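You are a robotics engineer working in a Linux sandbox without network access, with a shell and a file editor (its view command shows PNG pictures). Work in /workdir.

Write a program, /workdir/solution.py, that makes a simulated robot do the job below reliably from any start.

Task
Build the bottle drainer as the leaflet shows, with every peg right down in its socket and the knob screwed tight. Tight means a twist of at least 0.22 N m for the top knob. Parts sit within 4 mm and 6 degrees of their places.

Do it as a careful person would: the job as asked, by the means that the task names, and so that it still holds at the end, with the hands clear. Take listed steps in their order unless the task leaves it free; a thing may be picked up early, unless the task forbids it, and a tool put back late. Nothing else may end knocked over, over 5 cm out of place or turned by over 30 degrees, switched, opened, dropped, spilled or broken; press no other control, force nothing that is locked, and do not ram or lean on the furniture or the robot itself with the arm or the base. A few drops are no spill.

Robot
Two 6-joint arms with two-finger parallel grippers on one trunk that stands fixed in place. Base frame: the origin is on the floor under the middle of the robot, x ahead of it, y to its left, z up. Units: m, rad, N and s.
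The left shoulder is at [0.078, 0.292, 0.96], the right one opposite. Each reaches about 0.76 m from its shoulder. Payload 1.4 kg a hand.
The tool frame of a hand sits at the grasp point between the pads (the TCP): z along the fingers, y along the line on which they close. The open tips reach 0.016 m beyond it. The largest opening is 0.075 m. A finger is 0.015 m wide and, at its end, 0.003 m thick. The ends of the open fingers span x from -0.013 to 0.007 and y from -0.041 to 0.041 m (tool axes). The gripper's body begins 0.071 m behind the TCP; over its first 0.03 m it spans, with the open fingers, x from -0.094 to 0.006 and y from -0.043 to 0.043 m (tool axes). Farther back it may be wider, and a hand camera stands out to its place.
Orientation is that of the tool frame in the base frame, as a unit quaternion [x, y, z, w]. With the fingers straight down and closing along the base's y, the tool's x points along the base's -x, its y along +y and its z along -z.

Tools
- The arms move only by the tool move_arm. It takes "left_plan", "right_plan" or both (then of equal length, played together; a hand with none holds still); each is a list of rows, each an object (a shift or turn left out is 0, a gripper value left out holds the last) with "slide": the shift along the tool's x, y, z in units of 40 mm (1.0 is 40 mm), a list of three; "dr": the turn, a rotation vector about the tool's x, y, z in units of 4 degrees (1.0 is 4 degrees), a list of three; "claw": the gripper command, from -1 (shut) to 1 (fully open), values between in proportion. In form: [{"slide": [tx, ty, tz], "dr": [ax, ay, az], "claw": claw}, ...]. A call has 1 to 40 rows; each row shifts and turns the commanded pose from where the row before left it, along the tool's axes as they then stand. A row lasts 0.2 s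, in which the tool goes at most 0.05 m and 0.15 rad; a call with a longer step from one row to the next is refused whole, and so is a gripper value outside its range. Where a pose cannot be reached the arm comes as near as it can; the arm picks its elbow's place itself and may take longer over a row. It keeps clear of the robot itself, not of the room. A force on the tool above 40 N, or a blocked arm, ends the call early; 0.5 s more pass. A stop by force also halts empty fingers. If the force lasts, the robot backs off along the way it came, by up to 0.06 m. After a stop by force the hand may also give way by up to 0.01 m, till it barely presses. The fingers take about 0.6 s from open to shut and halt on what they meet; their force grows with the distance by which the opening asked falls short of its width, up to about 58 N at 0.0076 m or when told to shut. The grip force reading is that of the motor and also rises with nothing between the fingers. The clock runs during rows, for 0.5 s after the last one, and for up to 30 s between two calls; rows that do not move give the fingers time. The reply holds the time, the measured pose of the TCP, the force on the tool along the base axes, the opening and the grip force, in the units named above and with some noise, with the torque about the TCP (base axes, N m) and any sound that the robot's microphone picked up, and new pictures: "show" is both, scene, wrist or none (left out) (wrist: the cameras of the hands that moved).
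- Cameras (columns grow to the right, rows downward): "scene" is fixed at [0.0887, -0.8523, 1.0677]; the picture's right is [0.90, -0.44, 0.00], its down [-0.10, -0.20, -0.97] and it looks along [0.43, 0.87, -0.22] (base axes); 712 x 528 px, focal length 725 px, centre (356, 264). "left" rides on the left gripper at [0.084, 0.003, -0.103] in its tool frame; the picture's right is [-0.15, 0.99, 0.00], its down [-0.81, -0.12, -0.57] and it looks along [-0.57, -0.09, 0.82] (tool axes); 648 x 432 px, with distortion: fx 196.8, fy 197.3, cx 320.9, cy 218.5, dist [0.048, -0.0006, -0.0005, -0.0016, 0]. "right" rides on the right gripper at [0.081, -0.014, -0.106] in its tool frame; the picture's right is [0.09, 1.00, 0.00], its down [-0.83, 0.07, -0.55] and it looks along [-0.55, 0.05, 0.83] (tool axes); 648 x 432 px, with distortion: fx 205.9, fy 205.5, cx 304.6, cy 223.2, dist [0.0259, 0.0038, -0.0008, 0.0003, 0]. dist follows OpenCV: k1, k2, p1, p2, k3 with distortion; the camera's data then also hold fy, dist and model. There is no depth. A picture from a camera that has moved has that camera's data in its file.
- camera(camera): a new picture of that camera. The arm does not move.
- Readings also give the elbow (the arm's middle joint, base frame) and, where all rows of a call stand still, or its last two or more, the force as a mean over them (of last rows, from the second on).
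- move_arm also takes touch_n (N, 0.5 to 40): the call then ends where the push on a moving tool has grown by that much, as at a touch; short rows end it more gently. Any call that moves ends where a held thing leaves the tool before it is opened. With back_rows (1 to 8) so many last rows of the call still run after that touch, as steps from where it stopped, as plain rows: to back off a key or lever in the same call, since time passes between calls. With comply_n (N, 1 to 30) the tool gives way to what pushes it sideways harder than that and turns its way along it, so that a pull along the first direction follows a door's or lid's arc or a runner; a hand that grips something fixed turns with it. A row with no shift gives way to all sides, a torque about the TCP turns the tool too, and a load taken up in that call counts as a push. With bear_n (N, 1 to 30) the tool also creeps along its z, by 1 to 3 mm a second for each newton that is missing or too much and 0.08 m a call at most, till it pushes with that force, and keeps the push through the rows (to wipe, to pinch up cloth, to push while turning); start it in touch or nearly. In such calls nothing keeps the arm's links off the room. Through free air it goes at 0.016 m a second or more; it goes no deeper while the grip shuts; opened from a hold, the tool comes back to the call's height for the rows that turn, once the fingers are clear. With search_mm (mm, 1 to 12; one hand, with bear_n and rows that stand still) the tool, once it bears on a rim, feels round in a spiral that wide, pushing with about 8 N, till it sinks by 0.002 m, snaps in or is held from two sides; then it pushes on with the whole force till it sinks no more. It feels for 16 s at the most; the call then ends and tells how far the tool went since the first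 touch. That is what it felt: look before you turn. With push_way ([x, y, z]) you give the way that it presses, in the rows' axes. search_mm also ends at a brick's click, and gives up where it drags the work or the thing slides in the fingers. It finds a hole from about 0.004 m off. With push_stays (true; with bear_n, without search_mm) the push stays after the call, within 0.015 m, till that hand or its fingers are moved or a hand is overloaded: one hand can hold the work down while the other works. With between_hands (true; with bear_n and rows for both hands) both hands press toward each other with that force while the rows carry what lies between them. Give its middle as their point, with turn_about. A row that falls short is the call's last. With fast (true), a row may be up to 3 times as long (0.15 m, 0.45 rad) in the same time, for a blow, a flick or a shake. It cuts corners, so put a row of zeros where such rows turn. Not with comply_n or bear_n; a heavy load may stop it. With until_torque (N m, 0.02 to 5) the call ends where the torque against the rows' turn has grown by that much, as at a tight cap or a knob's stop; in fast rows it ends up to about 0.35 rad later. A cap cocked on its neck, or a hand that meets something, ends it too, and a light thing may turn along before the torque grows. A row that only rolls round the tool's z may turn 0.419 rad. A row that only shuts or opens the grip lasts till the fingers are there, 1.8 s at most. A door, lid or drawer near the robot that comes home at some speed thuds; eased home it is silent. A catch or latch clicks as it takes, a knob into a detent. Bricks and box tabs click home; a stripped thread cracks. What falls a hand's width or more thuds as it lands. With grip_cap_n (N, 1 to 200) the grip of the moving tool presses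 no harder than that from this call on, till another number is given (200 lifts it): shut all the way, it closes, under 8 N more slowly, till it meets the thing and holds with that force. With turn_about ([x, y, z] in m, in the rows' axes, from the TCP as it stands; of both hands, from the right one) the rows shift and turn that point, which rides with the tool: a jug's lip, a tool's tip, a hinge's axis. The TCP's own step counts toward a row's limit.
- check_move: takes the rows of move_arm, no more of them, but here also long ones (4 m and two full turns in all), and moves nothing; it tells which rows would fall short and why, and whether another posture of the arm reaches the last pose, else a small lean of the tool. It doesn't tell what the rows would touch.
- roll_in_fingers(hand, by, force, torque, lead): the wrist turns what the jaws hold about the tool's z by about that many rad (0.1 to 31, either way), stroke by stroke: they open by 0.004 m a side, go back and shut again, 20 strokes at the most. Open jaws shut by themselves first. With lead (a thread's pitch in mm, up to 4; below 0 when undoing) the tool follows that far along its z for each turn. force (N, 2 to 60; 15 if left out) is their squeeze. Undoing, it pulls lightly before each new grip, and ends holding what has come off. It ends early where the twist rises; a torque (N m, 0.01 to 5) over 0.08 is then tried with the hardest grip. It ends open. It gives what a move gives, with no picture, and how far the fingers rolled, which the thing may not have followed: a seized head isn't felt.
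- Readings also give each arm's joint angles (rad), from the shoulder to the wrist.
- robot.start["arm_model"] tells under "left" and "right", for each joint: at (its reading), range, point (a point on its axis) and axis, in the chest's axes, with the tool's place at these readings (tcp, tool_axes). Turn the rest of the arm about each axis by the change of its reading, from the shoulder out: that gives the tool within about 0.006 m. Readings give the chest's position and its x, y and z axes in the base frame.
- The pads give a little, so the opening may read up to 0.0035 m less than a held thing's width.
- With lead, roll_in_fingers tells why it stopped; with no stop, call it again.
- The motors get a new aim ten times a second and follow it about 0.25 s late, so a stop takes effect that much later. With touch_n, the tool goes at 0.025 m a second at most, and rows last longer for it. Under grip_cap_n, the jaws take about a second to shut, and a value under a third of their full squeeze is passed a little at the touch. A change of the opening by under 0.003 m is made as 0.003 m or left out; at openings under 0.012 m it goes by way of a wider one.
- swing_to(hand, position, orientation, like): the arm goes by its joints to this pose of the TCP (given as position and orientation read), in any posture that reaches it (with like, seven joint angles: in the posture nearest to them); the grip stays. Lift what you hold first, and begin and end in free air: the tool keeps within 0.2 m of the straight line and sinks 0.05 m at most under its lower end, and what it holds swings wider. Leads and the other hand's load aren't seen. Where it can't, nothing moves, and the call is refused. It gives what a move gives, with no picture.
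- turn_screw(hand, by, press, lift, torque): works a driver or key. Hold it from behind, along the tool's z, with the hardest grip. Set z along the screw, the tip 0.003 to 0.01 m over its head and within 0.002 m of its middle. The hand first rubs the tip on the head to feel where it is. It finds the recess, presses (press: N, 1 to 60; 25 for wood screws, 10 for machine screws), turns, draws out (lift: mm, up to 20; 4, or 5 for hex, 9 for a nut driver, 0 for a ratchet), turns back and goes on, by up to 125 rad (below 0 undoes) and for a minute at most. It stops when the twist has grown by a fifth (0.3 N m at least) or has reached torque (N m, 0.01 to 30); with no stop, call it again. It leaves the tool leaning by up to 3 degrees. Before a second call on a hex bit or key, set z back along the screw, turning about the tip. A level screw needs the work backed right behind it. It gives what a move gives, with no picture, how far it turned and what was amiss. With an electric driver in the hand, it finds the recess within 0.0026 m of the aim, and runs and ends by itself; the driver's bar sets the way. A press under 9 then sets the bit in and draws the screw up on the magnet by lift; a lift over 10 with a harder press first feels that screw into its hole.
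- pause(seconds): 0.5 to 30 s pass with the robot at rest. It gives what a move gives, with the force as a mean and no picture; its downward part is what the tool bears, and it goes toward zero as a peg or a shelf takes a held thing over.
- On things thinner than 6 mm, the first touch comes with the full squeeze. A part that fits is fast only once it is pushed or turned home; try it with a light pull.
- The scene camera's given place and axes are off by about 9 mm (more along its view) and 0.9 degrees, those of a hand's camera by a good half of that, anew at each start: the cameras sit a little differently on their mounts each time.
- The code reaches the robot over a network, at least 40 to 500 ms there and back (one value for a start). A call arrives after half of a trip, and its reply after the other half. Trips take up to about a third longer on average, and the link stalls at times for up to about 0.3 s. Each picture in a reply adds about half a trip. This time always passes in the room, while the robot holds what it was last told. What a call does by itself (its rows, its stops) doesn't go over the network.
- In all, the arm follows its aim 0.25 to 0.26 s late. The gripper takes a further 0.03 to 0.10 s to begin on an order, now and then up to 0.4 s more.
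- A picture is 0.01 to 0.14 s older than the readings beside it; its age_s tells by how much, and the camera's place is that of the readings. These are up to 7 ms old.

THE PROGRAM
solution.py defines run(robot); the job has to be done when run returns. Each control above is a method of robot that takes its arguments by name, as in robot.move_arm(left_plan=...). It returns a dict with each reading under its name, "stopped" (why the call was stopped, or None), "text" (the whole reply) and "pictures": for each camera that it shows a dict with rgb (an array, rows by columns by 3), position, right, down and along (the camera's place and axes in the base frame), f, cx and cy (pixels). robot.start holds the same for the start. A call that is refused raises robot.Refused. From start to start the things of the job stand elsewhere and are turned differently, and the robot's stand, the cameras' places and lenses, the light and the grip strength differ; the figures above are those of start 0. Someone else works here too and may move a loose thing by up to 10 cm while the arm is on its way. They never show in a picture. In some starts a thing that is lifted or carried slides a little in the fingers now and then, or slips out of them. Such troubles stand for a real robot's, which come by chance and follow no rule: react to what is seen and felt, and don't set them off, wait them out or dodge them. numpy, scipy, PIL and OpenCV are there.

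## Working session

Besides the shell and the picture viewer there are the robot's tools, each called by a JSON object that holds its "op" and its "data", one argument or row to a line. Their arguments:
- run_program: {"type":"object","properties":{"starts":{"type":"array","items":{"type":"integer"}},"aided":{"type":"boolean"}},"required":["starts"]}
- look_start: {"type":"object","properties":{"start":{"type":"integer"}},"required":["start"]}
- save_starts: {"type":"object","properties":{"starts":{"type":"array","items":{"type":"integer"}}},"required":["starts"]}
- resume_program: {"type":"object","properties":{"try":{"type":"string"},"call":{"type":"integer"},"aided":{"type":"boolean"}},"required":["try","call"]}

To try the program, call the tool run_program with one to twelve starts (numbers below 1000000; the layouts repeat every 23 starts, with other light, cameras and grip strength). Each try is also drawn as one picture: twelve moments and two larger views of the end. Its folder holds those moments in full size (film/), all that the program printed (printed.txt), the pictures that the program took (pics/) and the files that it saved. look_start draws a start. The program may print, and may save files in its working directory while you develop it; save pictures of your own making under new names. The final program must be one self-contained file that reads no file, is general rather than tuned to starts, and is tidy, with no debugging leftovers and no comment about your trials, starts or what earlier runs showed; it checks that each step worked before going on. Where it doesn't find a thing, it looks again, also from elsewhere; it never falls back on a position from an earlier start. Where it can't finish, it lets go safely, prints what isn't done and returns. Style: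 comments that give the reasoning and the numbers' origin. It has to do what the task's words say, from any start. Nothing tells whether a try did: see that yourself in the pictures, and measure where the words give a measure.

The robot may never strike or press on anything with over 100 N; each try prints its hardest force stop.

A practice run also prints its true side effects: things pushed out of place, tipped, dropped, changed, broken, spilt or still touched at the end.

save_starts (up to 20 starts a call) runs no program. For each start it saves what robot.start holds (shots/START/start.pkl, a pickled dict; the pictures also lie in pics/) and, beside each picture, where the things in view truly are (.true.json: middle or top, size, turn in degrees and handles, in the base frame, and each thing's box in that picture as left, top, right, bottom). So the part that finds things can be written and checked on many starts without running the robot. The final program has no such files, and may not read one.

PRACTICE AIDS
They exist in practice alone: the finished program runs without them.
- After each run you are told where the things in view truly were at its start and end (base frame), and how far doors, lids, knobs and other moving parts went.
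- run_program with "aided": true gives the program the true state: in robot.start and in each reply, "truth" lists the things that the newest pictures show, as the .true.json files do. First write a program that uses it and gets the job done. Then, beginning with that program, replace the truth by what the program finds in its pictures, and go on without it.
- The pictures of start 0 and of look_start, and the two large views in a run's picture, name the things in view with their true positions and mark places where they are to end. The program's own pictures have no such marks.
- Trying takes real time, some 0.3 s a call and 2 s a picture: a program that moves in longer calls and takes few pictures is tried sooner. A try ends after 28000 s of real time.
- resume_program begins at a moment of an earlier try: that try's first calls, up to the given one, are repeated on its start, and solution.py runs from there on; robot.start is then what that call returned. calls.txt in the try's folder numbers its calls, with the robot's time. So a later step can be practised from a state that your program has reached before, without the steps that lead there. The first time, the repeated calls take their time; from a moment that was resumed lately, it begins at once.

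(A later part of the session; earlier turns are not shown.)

{"op": "run_program", "data": {
  "starts": [1,6],
  "aided": true
}}

```text
start 1: the program ran to its end; ended at 90 s after 30 calls; force stops 0; side effects: none; picture: runs/015_start1/film.png
truly, at the start (base frame, m): drip dish middle [0.518, -0.08, 0.823], turned -175.0 degrees; green hub middle [0.738, -0.171, 0.747], turned 77.0 degrees; red hub middle [0.708, 0.171, 0.747], turned 151.0 degrees; drainer peg middle [0.5, 0.217, 0.783], turned 154.0 degrees; drainer peg middle [0.551, 0.21, 0.783], turned -76.0 degrees; drainer peg middle [0.493, 0.172, 0.783], turned 173.0 degrees; drainer peg middle [0.544, 0.164, 0.783], turned 94.0 degrees; drainer peg middle [0.486, 0.126, 0.783], turned -8.0 degrees; drainer peg middle [0.537, 0.118, 0.783], turned 92.0 degrees; drainer peg middle [0.505, -0.33, 0.783], turned 147.0 degrees; drainer peg middle [0.554, -0.346, 0.783], turned -144.0 degrees; drainer peg middle [0.491, -0.374, 0.783], turned 162.0 degrees; drainer peg middle [0.54, -0.39, 0.783], turned -81.0 degrees; drainer peg middle [0.477, -0.419, 0.783], turned 17.0 degrees; drainer peg middle [0.526, -0.434, 0.783], turned -61.0 degrees; wooden spacer middle [0.695, 0.285, 0.747], turned -108.0 degrees
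truly, at the end (base frame, m): drip dish middle [0.518, -0.08, 0.823], turned -175.0 degrees; green hub middle [0.738, -0.171, 0.747], turned 77.0 degrees; red hub middle [0.708, 0.171, 0.747], turned 151.0 degrees; drainer peg middle [0.5, 0.217, 0.783], turned 154.0 degrees; drainer peg middle [0.551, 0.21, 0.783], turned -76.0 degrees; drainer peg middle [0.493, 0.172, 0.783], turned 173.0 degrees; drainer peg middle [0.544, 0.164, 0.783], turned 94.0 degrees; drainer peg middle [0.486, 0.126, 0.783], turned -8.0 degrees; drainer peg middle [0.537, 0.118, 0.783], turned 92.0 degrees; drainer peg middle [0.505, -0.33, 0.783], turned 147.0 degrees; drainer peg middle [0.554, -0.346, 0.783], turned -144.0 degrees; drainer peg middle [0.491, -0.374, 0.783], turned 162.0 degrees; drainer peg middle [0.54, -0.39, 0.783], turned -81.0 degrees; drainer peg middle [0.477, -0.419, 0.783], turned 17.0 degrees; drainer peg middle [0.526, -0.434, 0.783], turned -61.0 degrees; wooden spacer middle [0.695, 0.285, 0.747], turned -108.0 degrees
   vs truth dis [ 1.8 -0.9  0.6] -0.7; gre [ 2.  -1.5 -0.2] -3.2; red [ 3.3  0.2 -0.4] -1.2; spa [ 4.2  0.7 -0.1]
Traceback (most recent call last):
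  File "solution.py", line 1852, in run
    c.take(arm,thing,grip);compare(c)
    ~~~~~~^^^^^^^^^^^^^^^^
  File "solution.py", line 1652, in take
    self.grasp(arm, thing, grip, way_out)
    ~~~~~~~~~~^^^^^^^^^^^^^^^^^^^^^^^^^^^
  File "solution.py", line 1631, in grasp
    arm.slide(hand_at(0), free=True)
    ~~~~~~~~~^^^^^^^^^^^^^^^^^^^^^^^
  File "solution.py", line 1310, in slide
    self.play(self.line(T, step), **how)
              ~~~~~~~~~^^^^^^^^^
  File "solution.py", line 1306, in line
    raise Trouble(f"the way is beyond the {self.name} arm's reach")
<run_path>.Trouble: the way is beyond the right arm's reach

real 91.41159248352051 22.541383122

start 6: the program ran to its end; ended at 352 s after 137 calls; force stops 0; side effects: none; picture: runs/015_start6/film.png
truly, at the start (base frame, m): drip dish middle [0.501, -0.002, 0.827], turned -105.0 degrees; green hub middle [0.644, 0.202, 0.753], turned 130.0 degrees; red hub middle [0.729, -0.055, 0.753], turned -105.0 degrees; drainer peg middle [0.485, 0.291, 0.788], turned -56.0 degrees; drainer peg middle [0.534, 0.282, 0.788], turned 149.0 degrees; drainer peg middle [0.477, 0.247, 0.788], turned -60.0 degrees; drainer peg middle [0.526, 0.238, 0.788], turned -161.0 degrees; drainer peg middle [0.469, 0.202, 0.788], turned 90.0 degrees; drainer peg middle [0.518, 0.193, 0.788], turned 33.0 degrees; drainer peg middle [0.393, -0.199, 0.788], turned -133.0 degrees; drainer peg middle [0.443, -0.202, 0.788], turned -86.0 degrees; drainer peg middle [0.391, -0.244, 0.788], turned -96.0 degrees; drainer peg middle [0.441, -0.247, 0.788], turned -107.0 degrees; drainer peg middle [0.389, -0.289, 0.788], turned -7.0 degrees; drainer peg middle [0.439, -0.292, 0.788], turned 137.0 degrees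; wooden spacer middle [0.398, 0.219, 0.753], turned 15.0 degrees
truly, at the end (base frame, m): drip dish middle [0.501, -0.002, 0.827], turned -105.0 degrees; green hub middle [0.501, -0.001, 0.783], turned 75.0 degrees; red hub middle [0.729, -0.055, 0.753], turned -105.0 degrees; drainer peg middle [0.485, 0.291, 0.788], turned -57.0 degrees; drainer peg middle [0.534, 0.282, 0.788], turned 149.0 degrees; drainer peg middle [0.476, 0.247, 0.788], turned -61.0 degrees; drainer peg middle [0.525, 0.238, 0.788], turned -162.0 degrees; drainer peg middle [0.459, 0.039, 0.813], turned 68.0 degrees; drainer peg middle [0.517, 0.193, 0.788], turned 33.0 degrees; drainer peg middle [0.393, -0.199, 0.788], turned -134.0 degrees; drainer peg middle [0.443, -0.202, 0.788], turned -87.0 degrees; drainer peg middle [0.39, -0.244, 0.788], turned -96.0 degrees; drainer peg middle [0.44, -0.247, 0.788], turned -108.0 degrees; drainer peg middle [0.485, -0.058, 0.813], turned -7.0 degrees; drainer peg middle [0.444, -0.017, 0.813], turned 172.0 degrees; wooden spacer middle [0.501, -0.002, 0.838], turned 8.0 degrees
   vs truth dis [-0.3  0.9  1.7] 1.0; gre [ 0.5 -0.9  1. ] 0.8; red [0.3 0.8 1.3] -3.1; spa [-0.   2.   1.5]
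Traceback (most recent call last):
  File "solution.py", line 1852, in run
    c.take(arm,thing,grip);compare(c)
    ~~~~~~^^^^^^^^^^^^^^^^
  File "solution.py", line 1652, in take
    self.grasp(arm, thing, grip, way_out)
    ~~~~~~~~~~^^^^^^^^^^^^^^^^^^^^^^^^^^^
  File "solution.py", line 1631, in grasp
    arm.slide(hand_at(0), free=True)
    ~~~~~~~~~^^^^^^^^^^^^^^^^^^^^^^^
  File "solution.py", line 1310, in slide
    self.play(self.line(T, step), **how)
              ~~~~~~~~~^^^^^^^^^
  File "solution.py", line 1306, in line
    raise Trouble(f"the way is beyond the {self.name} arm's reach")
<run_path>.Trouble: the way is beyond the right arm's reach

real 437.144410610199 41.12798275
```

```bash
cd /workdir && wc -l src/*.py && cat src/10_geom.py src/20_shape.py src/30_parts.py
```

```text
   99 src/10_geom.py
  138 src/20_shape.py
  150 src/30_parts.py
  218 src/40_view.py
  136 src/50_kin.py
  215 src/55_bodies.py
  209 src/60_scene.py
  150 src/70_arm.py
  108 src/75_space.py
  108 src/80_job.py
  223 src/85_handle.py
 1754 total
import collections
import functools
import itertools

import cv2
import numpy as np
from scipy.linalg import block_diag
from scipy.sparse.csgraph import dijkstra
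from scipy.spatial import ConvexHull
from scipy.spatial.transform import Rotation

MM = 0.001
DEG = np.pi / 180
EX, EY, EZ = np.eye(3)


# ---------------------------------------------------------------- geometry

def norm(v):
    return np.linalg.norm(v, axis=-1)


def unit(v):
    v = np.asarray(v, float)
    return v / np.maximum(norm(v), 1e-12)[..., None]


def rot(v):
    """Rotation matrix of a rotation vector."""
    return cv2.Rodrigues(np.array(v, float))[0]


def rotvec(R):
    """Rotation vector of a rotation matrix (OpenCV's own rounds tiny turns to zero)."""
    v = np.array([R[2, 1] - R[1, 2], R[0, 2] - R[2, 0], R[1, 0] - R[0, 1]]) / 2
    sine, cosine = norm(v), (np.trace(R[:3, :3]) - 1) / 2
    if cosine < -0.99:
        return cv2.Rodrigues(np.array(R[:3, :3]))[0].ravel()
    return v if sine < 1e-9 else v * np.arctan2(sine, cosine) / sine


def swing(a, b):
    """The smallest rotation that takes direction a to direction b."""
    return rot(unit(np.cross(a, b)) * angle(a, b))


def pose(R=np.eye(3), p=(0, 0, 0)):
    T = np.eye(4)
    T[:3, :3], T[:3, 3] = R, p
    return T


def shift(p):
    return pose(p=p)


def turn(v):
    return pose(rot(v))


def nudge(v):
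    """Pose from a shift and a rotation vector."""
    return pose(rot(v[3:6]), v[:3])


def zoom(s):
    return np.diag([s, s, s, 1.0])


inv = np.linalg.inv


def apply(T, X):
    return np.asarray(X) @ T[:3, :3].T + T[:3, 3]


def skew(v):
    return np.array([[0, -v[2], v[1]], [v[2], 0, -v[0]], [-v[1], v[0], 0]])


def adjoint(T):
    """Takes a twist (shift, then turn) in the axes of T to one about the base's origin."""
    A = np.zeros((6, 6))
    A[:3, :3] = A[3:, 3:] = T[:3, :3]
    A[:3, 3:] = skew(T[:3, 3]) @ T[:3, :3]
    return A


def rigid(T):
    """The pose without its scale."""
    return T @ zoom(1 / norm(T[:3, 0]))


def angle(a, b):
    return np.arctan2(norm(np.cross(a, b)), (a * b).sum(-1))


def wrap(value, period):
    return (value + period / 2) % period - period / 2


# ---------------------------------------------------------------- shapes

SMOOTH = 1  # tag for a rounded edge, which shows only as part of the outline
DARK = 2    # the same on a black body: dark against light


def beads(a, b, r, least=0.0):
    """A row of overlapping balls from a to b."""
    n = 1 + int(np.ceil(norm(b - a) / max(1.3 * r, least)))
    return np.c_[np.linspace(a, b, n), np.full(n, r)]


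class Shape:
    """A rigid body: convex solids (they hide and collide) and points along the edges it shows."""

    PLANES = 14     # a twelve-sided prism with its two ends

    def __init__(self, spacing=2.5 * MM):
        self.spacing = spacing
        self.planes = np.zeros((0, self.PLANES, 4))
        self.bounds = np.zeros((0, 4))      # a ball round each solid
        self.creases = np.zeros((0, 13))    # point, tangent, two face normals, tag
        self.flanks = np.zeros((0, 10))     # centre, axis, radius, slope, side, tag
        self.balls = np.zeros((0, 4))       # what stands for the body while it is moved about

    def solid(self, corners):
        corners = np.asarray(corners, float)
        faces = ConvexHull(corners).equations
        faces = faces[[i for i, f in enumerate(faces) if not np.any(norm(faces[:i] - f) < 1e-6)]]
        self.planes = np.concatenate([self.planes, np.resize(faces, (1, self.PLANES, 4))])
        middle = corners.mean(0)
        self.bounds = np.vstack([self.bounds, [*middle, norm(corners - middle).max()]])

    def rod(self, r, z0, z1, T=np.eye(4), sides=12, r1=None):
        ring = self.ring(sides)
        self.solid(apply(T, np.vstack([r * ring + z0 * EZ, (r1 or r) * ring + z1 * EZ])))

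    def box(self, low, high, T=np.eye(4)):
        self.solid(apply(T, list(itertools.product(*zip(low, high)))))

    def beads(self, a, b, r, least=0.0):
        self.balls = np.vstack([self.balls, beads(a, b, r, least)])

    @staticmethod
    def ring(n, phase=0.0):
        a = 2 * np.pi * (np.arange(n) + phase) / n
        return np.c_[np.cos(a), np.sin(a), np.zeros(n)]

    def steps(self, length):
        n = max(1, int(round(length / self.spacing)))
        return (np.arange(n)[:, None] + 0.5) / n

    def add(self, T, X, t, n1, n2, tag):
        vectors = [np.broadcast_to(v, X.shape) @ T[:3, :3].T for v in (t, n1, n2)]
        rows = np.hstack([apply(T, X), *vectors, np.full((len(X), 1), tag)])
        self.creases = np.vstack([self.creases, rows])

    def line(self, a, b, n1, n2, T=np.eye(4), tag=0):
        a, b = np.asarray(a, float), np.asarray(b, float)
        self.add(T, a + self.steps(norm(b - a)) * (b - a), unit(b - a), n1, n2, tag)

    def lathe(self, profile, T=np.eye(4), sides=0, tag=0):
        """Edges of a turned (or many-sided) body; the (r, z) profile has the body on its left."""
        profile = np.asarray(profile, float)
        along = np.diff(profile, axis=0)
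        normals = unit(np.c_[along[:, 1], -along[:, 0]])
        corner, face = self.ring(sides or 1), self.ring(sides or 1, 0.5)

        def lift(rz, radial):
            return rz[0] * radial + rz[1] * EZ

        for p, n1, n2 in zip(profile[1:], normals, normals[1:]):
            for k in range(sides):
                self.line(lift(p, corner[k - 1]), lift(p, corner[k]),
                          lift(n1, face[k - 1]), lift(n2, face[k - 1]), T, tag)
            if not sides:
                u = self.ring(min(150, max(12, len(self.steps(2 * np.pi * p[0])))))
                self.add(T, lift(p, u), np.cross(EZ, u), lift(n1, u), lift(n2, u), tag)
        for a, b, n in zip(profile, profile[1:], normals):
            if n[0] < 0.3:
                continue
            for k in range(sides):
                self.line(lift(a, corner[k]), lift(b, corner[k]),
                          lift(n, face[k - 1]), lift(n, face[k]), T, tag)
            if not sides:
                rows = [[*apply(T, z * EZ), *T[:3, 2], r, n[1] / n[0], side, tag]
                        for side in (-1, 1) for r, z in a + self.steps(norm(b - a)) * (b - a)]
                self.flanks = np.vstack([self.flanks, rows])

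    def torus(self, radius, z, r):
        u = self.ring(120)
        for side in (-1, 1):
            rows = np.c_[radius * u + z * EZ, np.cross(EZ, u), np.tile([r, 0, side, 0], (len(u), 1))]
            self.flanks = np.vstack([self.flanks, rows])

    def edges(self, eye):
        """Points, tangents, outward directions, tags, and which of them face an eye at this place."""
        X, t, n1, n2 = (self.creases[:, i:i + 3] for i in (0, 3, 6, 9))
        to_eye = unit(eye - X)
        back, front = np.sort([(n1 * to_eye).sum(1), (n2 * to_eye).sum(1)], axis=0)
        facing = (front > 0.08) & ((self.creases[:, 12] == 0) | (back < 0.08))
        c, axis = self.flanks[:, :3], self.flanks[:, 3:6]
        r, slope, side = (self.flanks[:, i:i + 1] for i in (6, 7, 8))
        height = ((eye - c) * axis).sum(1, keepdims=True)
        radial = eye - c - height * axis
        cosine = (r - slope * height) / np.maximum(norm(radial), 1e-9)[:, None]
        sine = np.sqrt(np.maximum(1 - cosine ** 2, 0))
        u = unit(cosine * radial + side * sine * np.cross(axis, radial))
        return (np.vstack([X, c + r * u]), np.vstack([t, unit(axis - slope * u)]),
                np.vstack([n1 + n2, u]), np.r_[self.creases[:, 12], self.flanks[:, 9]],
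                np.r_[facing, np.abs(cosine[:, 0]) < 0.97])

    def placed(self, T, grow=0.0):
        """Planes and bounding balls of the solids at pose T (which may hold a scale)."""
        s = norm(T[:3, 0])
        planes = self.planes @ inv(T) * s - [0, 0, 0, grow]
        return planes, np.c_[apply(T, self.bounds[:, :3]), self.bounds[:, 3] * s + 2 * max(grow, 0)]


def merge(solids):
    solids = list(solids) or [Shape().placed(np.eye(4))]
    return np.concatenate([s[0] for s in solids]), np.concatenate([s[1] for s in solids])


def hidden(X, solids):
    """Which points have a solid between them and the origin."""
    planes, bounds = solids
    near = np.clip(X @ bounds[:, :3].T / (X * X).sum(1)[:, None], 0, 1)
    i, k = np.nonzero(norm(near[..., None] * X[:, None] - bounds[:, :3]) < bounds[:, 3])
    rate = np.einsum('npj,nj->np', planes[k, :, :3], X[i]) + 1e-12
    cross = -planes[k, :, 3] / rate
    enter = np.where(rate < 0, cross, 0).max(1, initial=0)
    leave = np.where(rate > 0, cross, 1).min(1, initial=1)
    out = np.zeros(len(X), bool)
    out[i[enter < leave]] = True
    return out
# ---------------------------------------------------------------- the drainer's parts
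# Sizes are those of a set at scale 1, measured in close-up pictures; all parts of a set share one
# scale, which the cameras find. Each part's origin is the middle of its foot, with z up.

STACK = 55 * MM         # height of a hub, and of the spacer
BOSS = 30 * MM          # top of the dish's boss, on which the stack rests
POST = 203 * MM         # tip of the post's threaded stud
HEX_TOP = 184 * MM      # where the post's taper ends and its full hexagon begins
RIM = 113.4 * MM        # radius of the dish's blue rim
PEG = 115 * MM
SOCKET = 30 * MM        # depth of a hub's socket
RACK_TOP = 28 * MM
HEX = turn(30 * DEG * EZ)       # the hexagons have their flats on the x axis


def mm(*values):
    return np.array(values, float) * MM


def mouth(azimuth):
    """Pose of a socket's mouth on its hub; the sockets lean outward by 35 degrees."""
    return turn(azimuth * EZ) @ pose(rot(35 * DEG * EY), mm(41.45, 0, 33.4))


# The green sockets stand on the hexagon's flats, the red ones on its corners.
MOUTHS = {name: [mouth((first + 60 * k) * DEG) for k in range(6)]
          for name, first in (('green hub', 0), ('red hub', 30))}
RACK_HOLES = [shift(mm(x, y, 5)) for x in (-25, 25) for y in (-45, 0, 45)]


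def dish_shape(keyed):
    """Until it is known which way the post's hexagon faces, the post counts as round."""
    s = Shape()
    s.lathe(mm((0, 0), (98.1, 0), (98.1, 2)))
    s.torus(RIM, 30.9 * MM, 2.76 * MM)
    s.lathe(mm((21.4, 14.8), (21.4, 15.8), (19.8, 30), (0, 30)))
    r = 9.22 if keyed else 8.8
    s.lathe(mm((r, 32), (r, 184), (4.4, 193.6)), HEX, sides=6 if keyed else 0)
    s.lathe(mm((3.65, 194.6), (3.65, 202.7), (0, 202.7)))
    s.rod(*mm(97, 0, 14), r1=104 * MM)
    s.rod(*mm(20, 0, 30))
    s.rod(*mm(r, 0, 184), HEX, sides=6 if keyed else 12)
    s.rod(*mm(3.65, 184, 202.7))
    ring = s.ring(14)
    for a, b in zip(ring, np.roll(ring, 1, 0)):
        s.solid([r * u + z * EZ for u in (a, b) for r, z in mm((100, 14), (104, 14), (114, 28), (117, 28))])
    return s


def hub_shape(mouths):
    s = Shape()
    s.lathe(mm((32.7, 0), (32.7, 0.4), (0, 0.4)))
    s.lathe(mm((16.15, 2), (16.15, 54.9), (9.55, 54.9), (9.55, 0)), HEX, sides=6)
    s.rod(*mm(32.7, 0, 1))
    s.rod(*mm(16.15, 0, 54.9), HEX, sides=6)
    s.beads(mm(0, 0, 10), mm(0, 0, 45), 17 * MM)
    for T in mouths:
        s.lathe(mm((10.17, -36), (10.17, 0), (7.9, 0), (6.8, -2)), T)
        s.rod(*mm(10.17, -38, 0), T)
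        s.beads(*apply(T, mm((0, 0, -32), (0, 0, -5))), 12 * MM)
    return s


def spacer_shape():
    s = Shape()
    s.lathe(mm((9.5, 0), (16, 0), (16, 54.8), (9.5, 54.8), (9.5, 0)))
    s.rod(*mm(16, 0, 54.8))
    s.beads(mm(0, 0, 10), mm(0, 0, 45), 18 * MM)
    return s


def knob_shape():
    s = Shape(1.5 * MM)
    s.lathe(mm((0, 0), (12.6, 0), (12.6, 14)), tag=DARK)
    s.lathe(mm((12.6, 14), (17, 15.4), (17, 29.4), (12, 32.5)), tag=DARK)
    s.rod(*mm(12.6, 0, 15))
    s.rod(*mm(17, 15.4, 29.4))
    s.beads(mm(0, 0, 12), mm(0, 0, 22), 18 * MM)
    return s


def peg_shape():
    s = Shape(2 * MM)
    s.lathe(mm((0, 0), (5.15, 0), (6.5, 2.25), (6.5, 112.75), (5.15, 115), (0, 115)), tag=SMOOTH)
    s.rod(*mm(6.5, 1, 114))
    s.beads(mm(0, 0, 4), mm(0, 0, 111), 7.5 * MM)
    return s


def rack_shape():
    s = Shape(4 * MM)
    corners = mm((45, 65, 0), (-45, 65, 0), (-45, -65, 0), (45, -65, 0))
    faces, up = (EY, -EX, -EY, EX), RACK_TOP * EZ
    for k, (a, b) in enumerate(zip(corners, np.roll(corners, -1, 0))):
        s.line(a, b, faces[k], -EZ)
        s.line(a + up, b + up, faces[k], EZ)
        s.line(a, a + up, faces[k], faces[k - 1])
    s.box(corners[2], corners[0] + up)
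    return s


SHAPES = {'dish': dish_shape(keyed=False), 'rack': rack_shape(),
          **{name: hub_shape(mouths) for name, mouths in MOUTHS.items()},
          'spacer': spacer_shape(), 'knob': knob_shape(), 'peg': peg_shape()}
KEYED_DISH = dish_shape(keyed=True)


# ---------------------------------------------------------------- the hand
# In the tool's axes, from the gripper's description and its outline in the hand cameras.

OPEN = 0.075


def finger_outline(gap):
    """The edges of both fingers that stand out against the room."""
    s = Shape(1.5 * MM)
    for side in (-1, 1):
        def at(x, thickness, z):
            return mm(x, side * thickness, z) + side * gap / 2 * EY
        s.line(at(6.43, 2.29, 14.95), at(6.43, 7.16, -12.25), EX, side * EY, tag=DARK)
        s.line(at(6.43, 7.16, -12.25), at(6.43, 19.54, -42), EX, side * EY, tag=DARK)
        s.line(at(6.43, 0.5, 14.95), at(6.43, 1.8, 14.95), EX, EZ, tag=DARK)
        s.line(at(4.43, 0, 14.95), at(-7.02, 0, 14.95), -side * EY, 0.1 * EZ, tag=DARK)
        s.line(at(-7.02, 0, 14.95), at(-36.45, 0, -27), -side * EY, -0.1 * EX, tag=DARK)
    return s


@functools.lru_cache(None)
def hand_shape(gap_mm):
    """The hand's solids, which block its camera's view, and beads that fill it."""
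    s, half = Shape(), gap_mm / 2
    z, thickness, back = (15, -12, -27, -42, -52, -64), (2.3, 7.2, 13.4, 19.5, 23, 23), (-7, -26, -36.5, -58, -94, -94)
    for side in (-1, 1):
        for k in range(4):
            s.solid([mm(x, side * (half + u), z[i]) for i in (k, k + 1)
                     for x in (6.4, back[i]) for u in (0, thickness[i])])
        for level in (13, 8, 2, -5, -13, -23, -34, -46, -58):
            r = max(2, np.interp(-level, np.negative(z), thickness) / 2 + 0.5)
            rear = np.interp(-level, np.negative(z), back)
            y = side * (half + r - 0.7)
            s.beads(mm(6.4 - 0.7 * r, y, level), mm(rear + 0.7 * r, y, level), r * MM, 6 * MM)
    width = max(48, half + 24)
    s.box(mm(-94, -width, -80), mm(6.4, width, -52))
    s.box(mm(-80, -36, -200), mm(-8, 36, -80))
    for x in (-10, -33, -56, -79):
        s.beads(mm(x, -36, -76), mm(x, 36, -76), 19 * MM)
    s.beads(mm(-44, 0, -105), mm(-44, 0, -166), 35 * MM)
    return s
```

```bash
cd /workdir && cat src/40_view.py src/50_kin.py
```

```text
# ---------------------------------------------------------------- fitting shapes to pictures

class Belief:
    """All that the cameras measure (arm errors, table, scale, poses), as one Gaussian."""

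    def __init__(self):
        self.x, self.P = np.zeros(0), np.zeros((0, 0))

    def add(self, sigma, mean=0.0):
        at = slice(len(self.x), len(self.x) + len(sigma))
        self.x = np.r_[self.x, np.zeros(len(sigma)) + mean]
        self.P = block_diag(self.P, np.diag(np.square(sigma)))
        return at

    def forget(self, at, keep=0.0):
        self.x[at] *= keep
        self.P[at] *= keep
        self.P[:, at] *= keep

    def loosen(self, at, spread):
        self.P[at, at] += spread @ spread.T

    def tie(self, index, source, factor):
        """Lets one unknown go along with another."""
        self.P[index] += factor * self.P[source]
        self.P[:, index] += factor * self.P[:, source]

    def measure(self, H, value, noise):
        """A Kalman update that discounts a value far from what was expected."""
        S, miss = H @ self.P @ H.T + noise, value - H @ self.x
        gain = self.P @ H.T @ inv(S) / max(1, miss @ inv(S) @ miss / (4 * len(miss)))
        self.x, self.P = self.x + gain @ miss, self.P - gain @ H @ self.P

    def save(self):
        return self.x.copy(), self.P.copy()

    def restore(self, saved):
        self.x, self.P = saved[0].copy(), saved[1].copy()


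def sample(image, px):
    if not px.size:
        return np.zeros(px.shape[:-1] + image.shape[2:], image.dtype)
    flat = px.reshape(len(px), -1, 2).astype(np.float32)
    out = cv2.remap(image, flat, None, cv2.INTER_LINEAR)
    return out.reshape(px.shape[:-1] + image.shape[2:])


class View:
    """A picture freed of lens distortion, with its colour gradients."""

    def __init__(self, picture, camera):
        rgb = np.ascontiguousarray(picture['rgb'], np.uint8)
        self.camera, self.size = camera, np.array(rgb.shape[1::-1])
        self.f, self.centre = picture['f'], np.array([picture['cx'], picture['cy']])
        ideal = np.array([[self.f, 0, self.centre[0]], [0, self.f, self.centre[1]], [0, 0, 1]])
        lens = ideal.copy()
        lens[1, 1] = picture.get('fy', self.f)
        source = cv2.initUndistortRectifyMap(lens, np.array(picture.get('dist', np.zeros(5)), float),
                                             None, ideal, tuple(self.size), cv2.CV_32FC2)[0]
        self.rgb = cv2.remap(rgb, source, None, cv2.INTER_CUBIC, borderMode=cv2.BORDER_REPLICATE)
        self.valid = np.all((source > 2) & (source < self.size - 3), axis=2)
        self.smooth = cv2.GaussianBlur(self.rgb.astype(np.float32), (0, 0), 0.6)
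        self.gx = cv2.Scharr(self.smooth, -1, 1, 0) / 32
        self.gy = cv2.Scharr(self.smooth, -1, 0, 1) / 32
        self.grain = max(0.8, float(np.percentile(norm(self.gx[::3, ::3]), 45)))
        self.fields, self.report = {}, {}

    def project(self, X):
        return self.centre + self.f * X[..., :2] / np.maximum(X[..., 2:], 1e-3)

    def inside(self, px):
        ok = np.all((px > 2) & (px < self.size - 3), axis=-1)
        at = np.where(ok[..., None], px, 0).astype(int)
        return ok & self.valid[at[..., 1], at[..., 0]]

    def agreement(self, px, normal, blur):
        """How well the picture's edges at these pixels run across these normals: -1 to 1."""
        if blur not in self.fields:
            xx, yy, xy = ((a * b).sum(2) for a, b in
                          ((self.gx, self.gx), (self.gy, self.gy), (self.gx, self.gy)))
            field = np.dstack([xx - yy, 2 * xy]) / (xx + yy + (4 * self.grain) ** 2)[..., None]
            self.fields[blur] = cv2.GaussianBlur(field, (0, 0), blur) * self.valid[..., None]
        nx, ny = normal[..., 0], normal[..., 1]
        found = sample(self.fields[blur], px)
        return found[..., 0] * (nx * nx - ny * ny) + found[..., 1] * 2 * nx * ny

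    def edges_near(self, px, normal, dark, reach):
        """The picture's edges across each point: their offsets in pixels and how clear they are."""
        offsets = np.arange(-reach - 1, reach + 1.1, 0.5)
        at = np.clip(px[:, None] + offsets[:, None] * normal[:, None], 1, self.size - 2)
        gx, gy = sample(self.gx, at), sample(self.gy, at)
        nx, ny = normal.T[:, :, None, None]
        slope = gx * nx + gy * ny
        across, along = norm(slope), norm(gx * ny - gy * nx)[:, 1:-1]
        a, b, c = across[:, :-2], across[:, 1:-1], across[:, 2:]
        peak = (b > a) & (b >= c) & (~dark[:, None] | (slope.sum(2)[:, 1:-1] > 0))
        clarity = peak * b ** 2 / (b ** 2 + 4 * along ** 2 + (2.5 * self.grain) ** 2)
        # A weak ripple beside a strong edge is that edge's halo or shadow.
        clarity *= np.minimum(1, 2 * b / (cv2.dilate(b, np.ones((1, 11), np.uint8)) + 1e-6))
        return offsets[1:-1] + 0.25 * peak * (c - a) / np.maximum(2 * b - a - c, 1e-6), clarity


class Outline:
    """The edge points that some bodies should show in a view, and how each moves with its body."""

    def __init__(self, view, bodies, hiders):
        to_camera = inv(view.camera.pose())
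        poses = [to_camera @ body.pose() for body in bodies]
        solids = {h: h.shape.placed(to_camera @ h.pose(), h.halo) for h in [*hiders, *bodies]}
        columns, self.whole = [], np.zeros(len(bodies))
        for k, (body, T) in enumerate(zip(bodies, poses)):
            X, tangent, out, tag, facing = body.shape.edges(inv(T)[:3, 3])
            X = apply(T, X)
            px = view.project(X)
            step = view.project(X + body.shape.spacing * tangent @ T[:3, :3].T) - px
            # Points less than three pixels apart share their blur and count for less.
            weight = np.minimum(norm(step) / 3, 1)
            self.whole[k] = weight[facing].sum()
            i = np.flatnonzero(facing & (X[:, 2] > 0.02) & view.inside(px))
            # Its own solids are shrunk, or they would hide the points that lie on them.
            i = i[~hidden(X[i], merge({**solids, body: body.shape.placed(T, -0.4 * MM)}.values()))]
            normal = unit(step[i] @ [[0, 1], [-1, 0]])
            outward = view.project(X[i] + MM * out[i] @ T[:3, :3].T) - px[i]
            normal *= np.where((normal * outward).sum(1) < 0, -1, 1)[:, None]
            columns.append((X[i], px[i], normal, weight[i], tag[i] == DARK, np.full(len(i), k)))
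        X, self.px, self.normal, self.weight, self.dark, self.owner = map(np.concatenate, zip(*columns))
        # Each body has seven unknowns: a twist about the camera, and how far blur swells its outline.
        n = len(X)
        by_shift = np.concatenate([np.tile(view.f * np.eye(2), (n, 1, 1)),
                                   (view.centre - self.px)[..., None]], axis=2) / X[:, 2, None, None]
        flow = np.zeros((n, 2, len(bodies), 7))
        flow[np.arange(n), :, self.owner] = np.concatenate(
            [by_shift, np.cross(X[:, None], by_shift), self.normal[..., None]], axis=2)
        self.flow = flow.reshape(n, 2, 7 * len(bodies))
        self.across = np.einsum('nij,ni->nj', self.flow, self.normal)
        self.seen = self.total(1)

    def total(self, values):
        return np.bincount(self.owner, self.weight * values, len(self.whole))


class Fit:
    """Corrects the belief until the bodies' edges lie on the picture's (a robust Kalman update).

    Afterwards seen tells how much edge each body should show and support how much of it is there.
    """

    NOISE = 0.7     # pixels; wider than the scatter of an edge, since neighbours err together
    SLOP = np.r_[mm(0.15, 0.15, 0.3), 0.0006, 0.0006, 0.0006, 0.25]     # errors shared by a whole body

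    def __init__(self, belief, view, bodies, hiders, span=35):
        prior, slop = belief.x.copy(), np.tile(self.SLOP, len(bodies)) ** 2
        self.bodies, self.hits = bodies, np.zeros(len(bodies))
        own = np.zeros(len(slop))
        for reach in (None, 5, 3, 2):
            line = Outline(view, bodies, hiders)
            if line.seen.sum() < 3:
                belief.x = prior
                break
            H = self.coupling(view.camera, bodies)
            S = H @ belief.P @ H.T + np.diag(slop)
            if reach is None:
                belief.x = prior + belief.P @ H.T @ np.linalg.solve(S, self.scan(view, line, S, span))
                continue
            offsets, clarity = view.edges_near(line.px, line.normal, line.dark, reach)
            mean, twists = H @ (prior - belief.x), own
            for spread in np.array([0.6, 0.5, 0.4, 0.35, 0.35]) * reach:
                found, trust = self.match(offsets, clarity, line.across @ twists, spread)
                JW = line.across.T * line.weight * trust / max(self.NOISE, 0.5 * spread) ** 2
                information = JW @ line.across
                gain = inv(np.eye(len(S)) + information @ S)
                pull = gain @ (JW @ (found - line.across @ mean))
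                twists = mean + S @ pull
            belief.x, own = prior + belief.P @ H.T @ pull, slop * pull
        else:
            P = belief.P - belief.P @ H.T @ gain @ information @ H @ belief.P
            belief.P = (P + P.T) / 2
            self.hits = line.total(self.match(offsets, clarity, line.across @ twists, 0.8)[1])
        self.seen, self.whole = line.seen, line.whole
        self.support = self.hits / np.maximum(self.seen, 4)
        self.score = self.hits.sum() / max(self.seen.sum(), 4)

    @staticmethod
    def coupling(camera, bodies):
        """How each body's twist about the camera depends on the belief."""
        T = camera.pose()
        # A change of scale about the camera itself doesn't show, so only its shift is left.
        A = np.vstack([np.c_[adjoint(inv(T)), np.r_[T[:3, 3] @ T[:3, :3], 0, 0, 0]], np.zeros(7)])
        motion = camera.motion()
        return np.vstack([A @ (body.motion() - motion) for body in bodies])

    @staticmethod
    def match(offsets, clarity, expected, spread):
        trust = clarity * np.exp(-0.5 * ((offsets - expected[:, None]) / spread) ** 2)
        best = np.arange(len(trust)), trust.argmax(1)
        return offsets[best], trust[best]

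    @staticmethod
    def scan(view, line, S, span):
        """Tries a grid over the least certain ways in which the outline can move; gives the best twists."""
        i = np.searchsorted(np.cumsum(line.weight), (np.arange(200) + 0.5) / 200 * line.weight.sum())
        root = np.linalg.cholesky(S)
        modes = root @ np.linalg.svd(line.across[i] @ root, full_matrices=False)[2][:4].T
        flow = line.flow[i] @ modes
        sigma = np.percentile(np.abs(line.across[i] @ modes), 85, axis=0) + 1e-6
        step = 2.0
        while np.prod(1 + 2 * (np.minimum(3 * sigma, span) // step)) > 9000:
            step += 0.5
        grid = np.array(list(itertools.product(*(np.arange(-k, k + 1) for k in np.minimum(3 * sigma, span) // step))))
        grid *= step / sigma
        if len(grid) == 1:
            return np.zeros(len(S))
        px = line.px[i] + (grid @ flow.reshape(-1, 4).T).reshape(len(grid), -1, 2)
        score = view.agreement(px, line.normal[i], 0.6 * step).mean(1) - 0.002 * norm(grid) ** 2
        return modes @ grid[score.argmax()]


# ---------------------------------------------------------------- arm kinematics
# Lengths and joint ranges are those of robot.start["arm_model"]. side is -1 for the left arm and
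# +1 for the right one, which mirrors it. The functions take one posture or a whole array of them.

LOW = np.array([-2.583, -1.536, 0.42, -1.536, 0.035, -2.059])   # a straighter elbow can lock
HIGH = np.array([3.019, 2.059, 3.054, 1.536, 3.107, 2.059])
UPPER_ARM, FOREARM, WRIST, CRANK = 0.264, 0.2522, 0.074, 0.2402
TOOL = np.array([0.044, 0, 0.1663])
LEVER = np.array([0.6, 0.6, 0.5, 0.25, 0.2, 0.15])      # about how far each joint is from the hand
STIFFNESS = np.array([80, 80, 80, 10, 10, 10])          # N m/rad: the torque read per rad of lag


def shoulder(side):
    return np.array([0.06, -0.3 * side, 0.96])


def hinge(axis, angle, at=(0, 0, 0)):
    T = np.empty(np.shape(angle) + (4, 4))
    T[...] = shift(at)
    i, k = (axis + 1) % 3, (axis + 2) % 3
    T[..., i, i] = T[..., k, k] = np.cos(angle)
    T[..., k, i] = np.sin(angle)
    T[..., i, k] = -T[..., k, i]
    return T


def frames(side, q):
    """The poses of the six links and of the tool."""
    q = np.moveaxis(np.asarray(q), -1, 0)
    steps = (hinge(2, side * q[0], shoulder(side)), hinge(1, q[1], 0.02 * EX),
             hinge(1, q[2] - CRANK, UPPER_ARM * EZ), hinge(1, q[3] + CRANK, FOREARM * EZ),
             hinge(0, side * (q[4] - np.pi / 2), WRIST * EZ), hinge(2, side * q[5]), shift(TOOL))
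    return list(itertools.accumulate(steps, np.matmul))


def fk(side, q):
    return frames(side, q)[6]


def ik(side, T):
    """Joint angles for a tool pose; NaN where it is out of reach."""
    R = T[..., :3, :3]
    W = T[..., :3, 3] - R @ TOOL - shoulder(side)
    heading = np.arctan2(W[..., 1], W[..., 0])
    M = hinge(2, -heading)[..., :3, :3] @ R
    pitch = np.arctan2(M[..., 0, 2], M[..., 2, 2]) % (2 * np.pi)
    r = norm(W[..., :2]) - 0.02 - WRIST * np.sin(pitch)
    z = W[..., 2] - WRIST * np.cos(pitch)
    with np.errstate(invalid='ignore'):
        bend = np.arccos((r * r + z * z - UPPER_ARM ** 2 - FOREARM ** 2) / (2 * UPPER_ARM * FOREARM))
    lean = np.arctan2(r, z) - np.arctan2(FOREARM * np.sin(bend), UPPER_ARM + FOREARM * np.cos(bend))
    return np.stack([side * heading, lean, bend + CRANK, pitch - lean - bend - CRANK,
                     np.pi / 2 - side * np.arcsin(np.clip(M[..., 1, 2], -1, 1)),
                     side * np.arctan2(M[..., 1, 0], M[..., 1, 1])], axis=-1)


def leeway(q):
    """How far the posture is from the nearest joint limit; negative beyond it or out of reach."""
    return np.nan_to_num(np.minimum(q - LOW, HIGH - q).min(-1), nan=-1.0)


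def stretch(q):
    """1 for a straight elbow, falling to 0 as it bends."""
    return np.nan_to_num(np.exp(-((q[..., 2] - CRANK) / 0.4) ** 2), nan=0.8)


def screws(side, F):
    """The twist (shift at the base's origin, then turn) of each joint, as columns."""
    axes = np.array([sign * T[:3, k] for T, k, sign in zip(F, (2, 1, 1, 1, 0, 2), (side, 1, 1, 1, side, side))])
    return np.vstack([np.cross([T[:3, 3] for T in F[:6]], axes).T, axes.T])


def weight_torques(side, F):
    """The torque of the arm's own weight about each joint, from rough masses of a light arm."""
    masses = ((1.4, (0, 0, 0.13)), (1.0, (0, 0, 0.125)), (0.46, (-0.04, 0, 0.06)),
              (0.4, (0, 0, 0.01)), (0.7, (0, 0, 0.07)))
    S, torques = screws(side, F), np.zeros(6)
    for link, (mass, centre) in enumerate(masses, 1):
        weight = -9.81 * mass * EZ
        torques[:link + 1] += np.r_[weight, np.cross(apply(F[link], centre), weight)] @ S[:, :link + 1]
    return torques


# ---------------------------------------------------------------- clearances

def link_shape(a, b, r):
    s = Shape()
    s.beads(a, b, r)
    s.rod(r, -r, norm(b - a) + r, pose(swing(EZ, b - a), a), sides=8)
    return s


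LINKS = {1: link_shape(mm(0, 0, 170), mm(0, 0, 264), 0.048),        # upper arm
         2: link_shape(mm(-50, 0, 30), mm(0, 0, 252), 0.042),       # forearm
         3: link_shape(mm(-45, 0, 30), mm(-55, 0, 74), 0.038)}      # wrist motor


def body_shape():
    """The shelf that carries both arms, and the mast behind it."""
    s = Shape()
    s.box((-0.11, -0.46, 0.80), (0.165, 0.46, 0.885))
    s.box((-0.12, -0.05, 0.80), (0.0, 0.05, 1.8))
    for side in (-1, 1):
        s.rod(0.06, -0.1, 0.05, shift(shoulder(side)))
    return s


BODY = body_shape().placed(np.eye(4))


def carry(T, balls):
    """Balls moved by one pose or by each of an array of poses."""
    X = balls[:, :3] @ np.swapaxes(T[..., :3, :3], -1, -2) + T[..., None, :3, 3]
    return np.concatenate([X, np.broadcast_to(balls[:, 3:], X.shape[:-1] + (1,))], axis=-1)


def distances(A, B):
    """Gaps between each ball of A (any leading shape) and each of B."""
    a, b = A[..., :3], B[:, :3]
    squared = (a * a).sum(-1)[..., None] + (b * b).sum(-1) - 2 * a @ b.T
    return np.sqrt(np.maximum(squared, 0)) - A[..., 3:] - B[:, 3]


def gaps(balls, solids, enough):
    """For each ball its gap to the nearest solid, up to enough."""
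    planes, bounds = solids
    flat = balls.reshape(-1, 4)
    out = np.full(len(flat), enough)
    for first in range(0, len(flat), 4000):
        part = flat[first:first + 4000]
        i, k = np.nonzero(distances(part, bounds) < enough)
        beyond = (planes[k, :, :3] @ part[i, :3, None])[..., 0] + planes[k, :, 3]
        np.minimum.at(out, first + i, beyond.max(1, initial=-1) - part[i, 3])
    return out.reshape(balls.shape[:-1])
```

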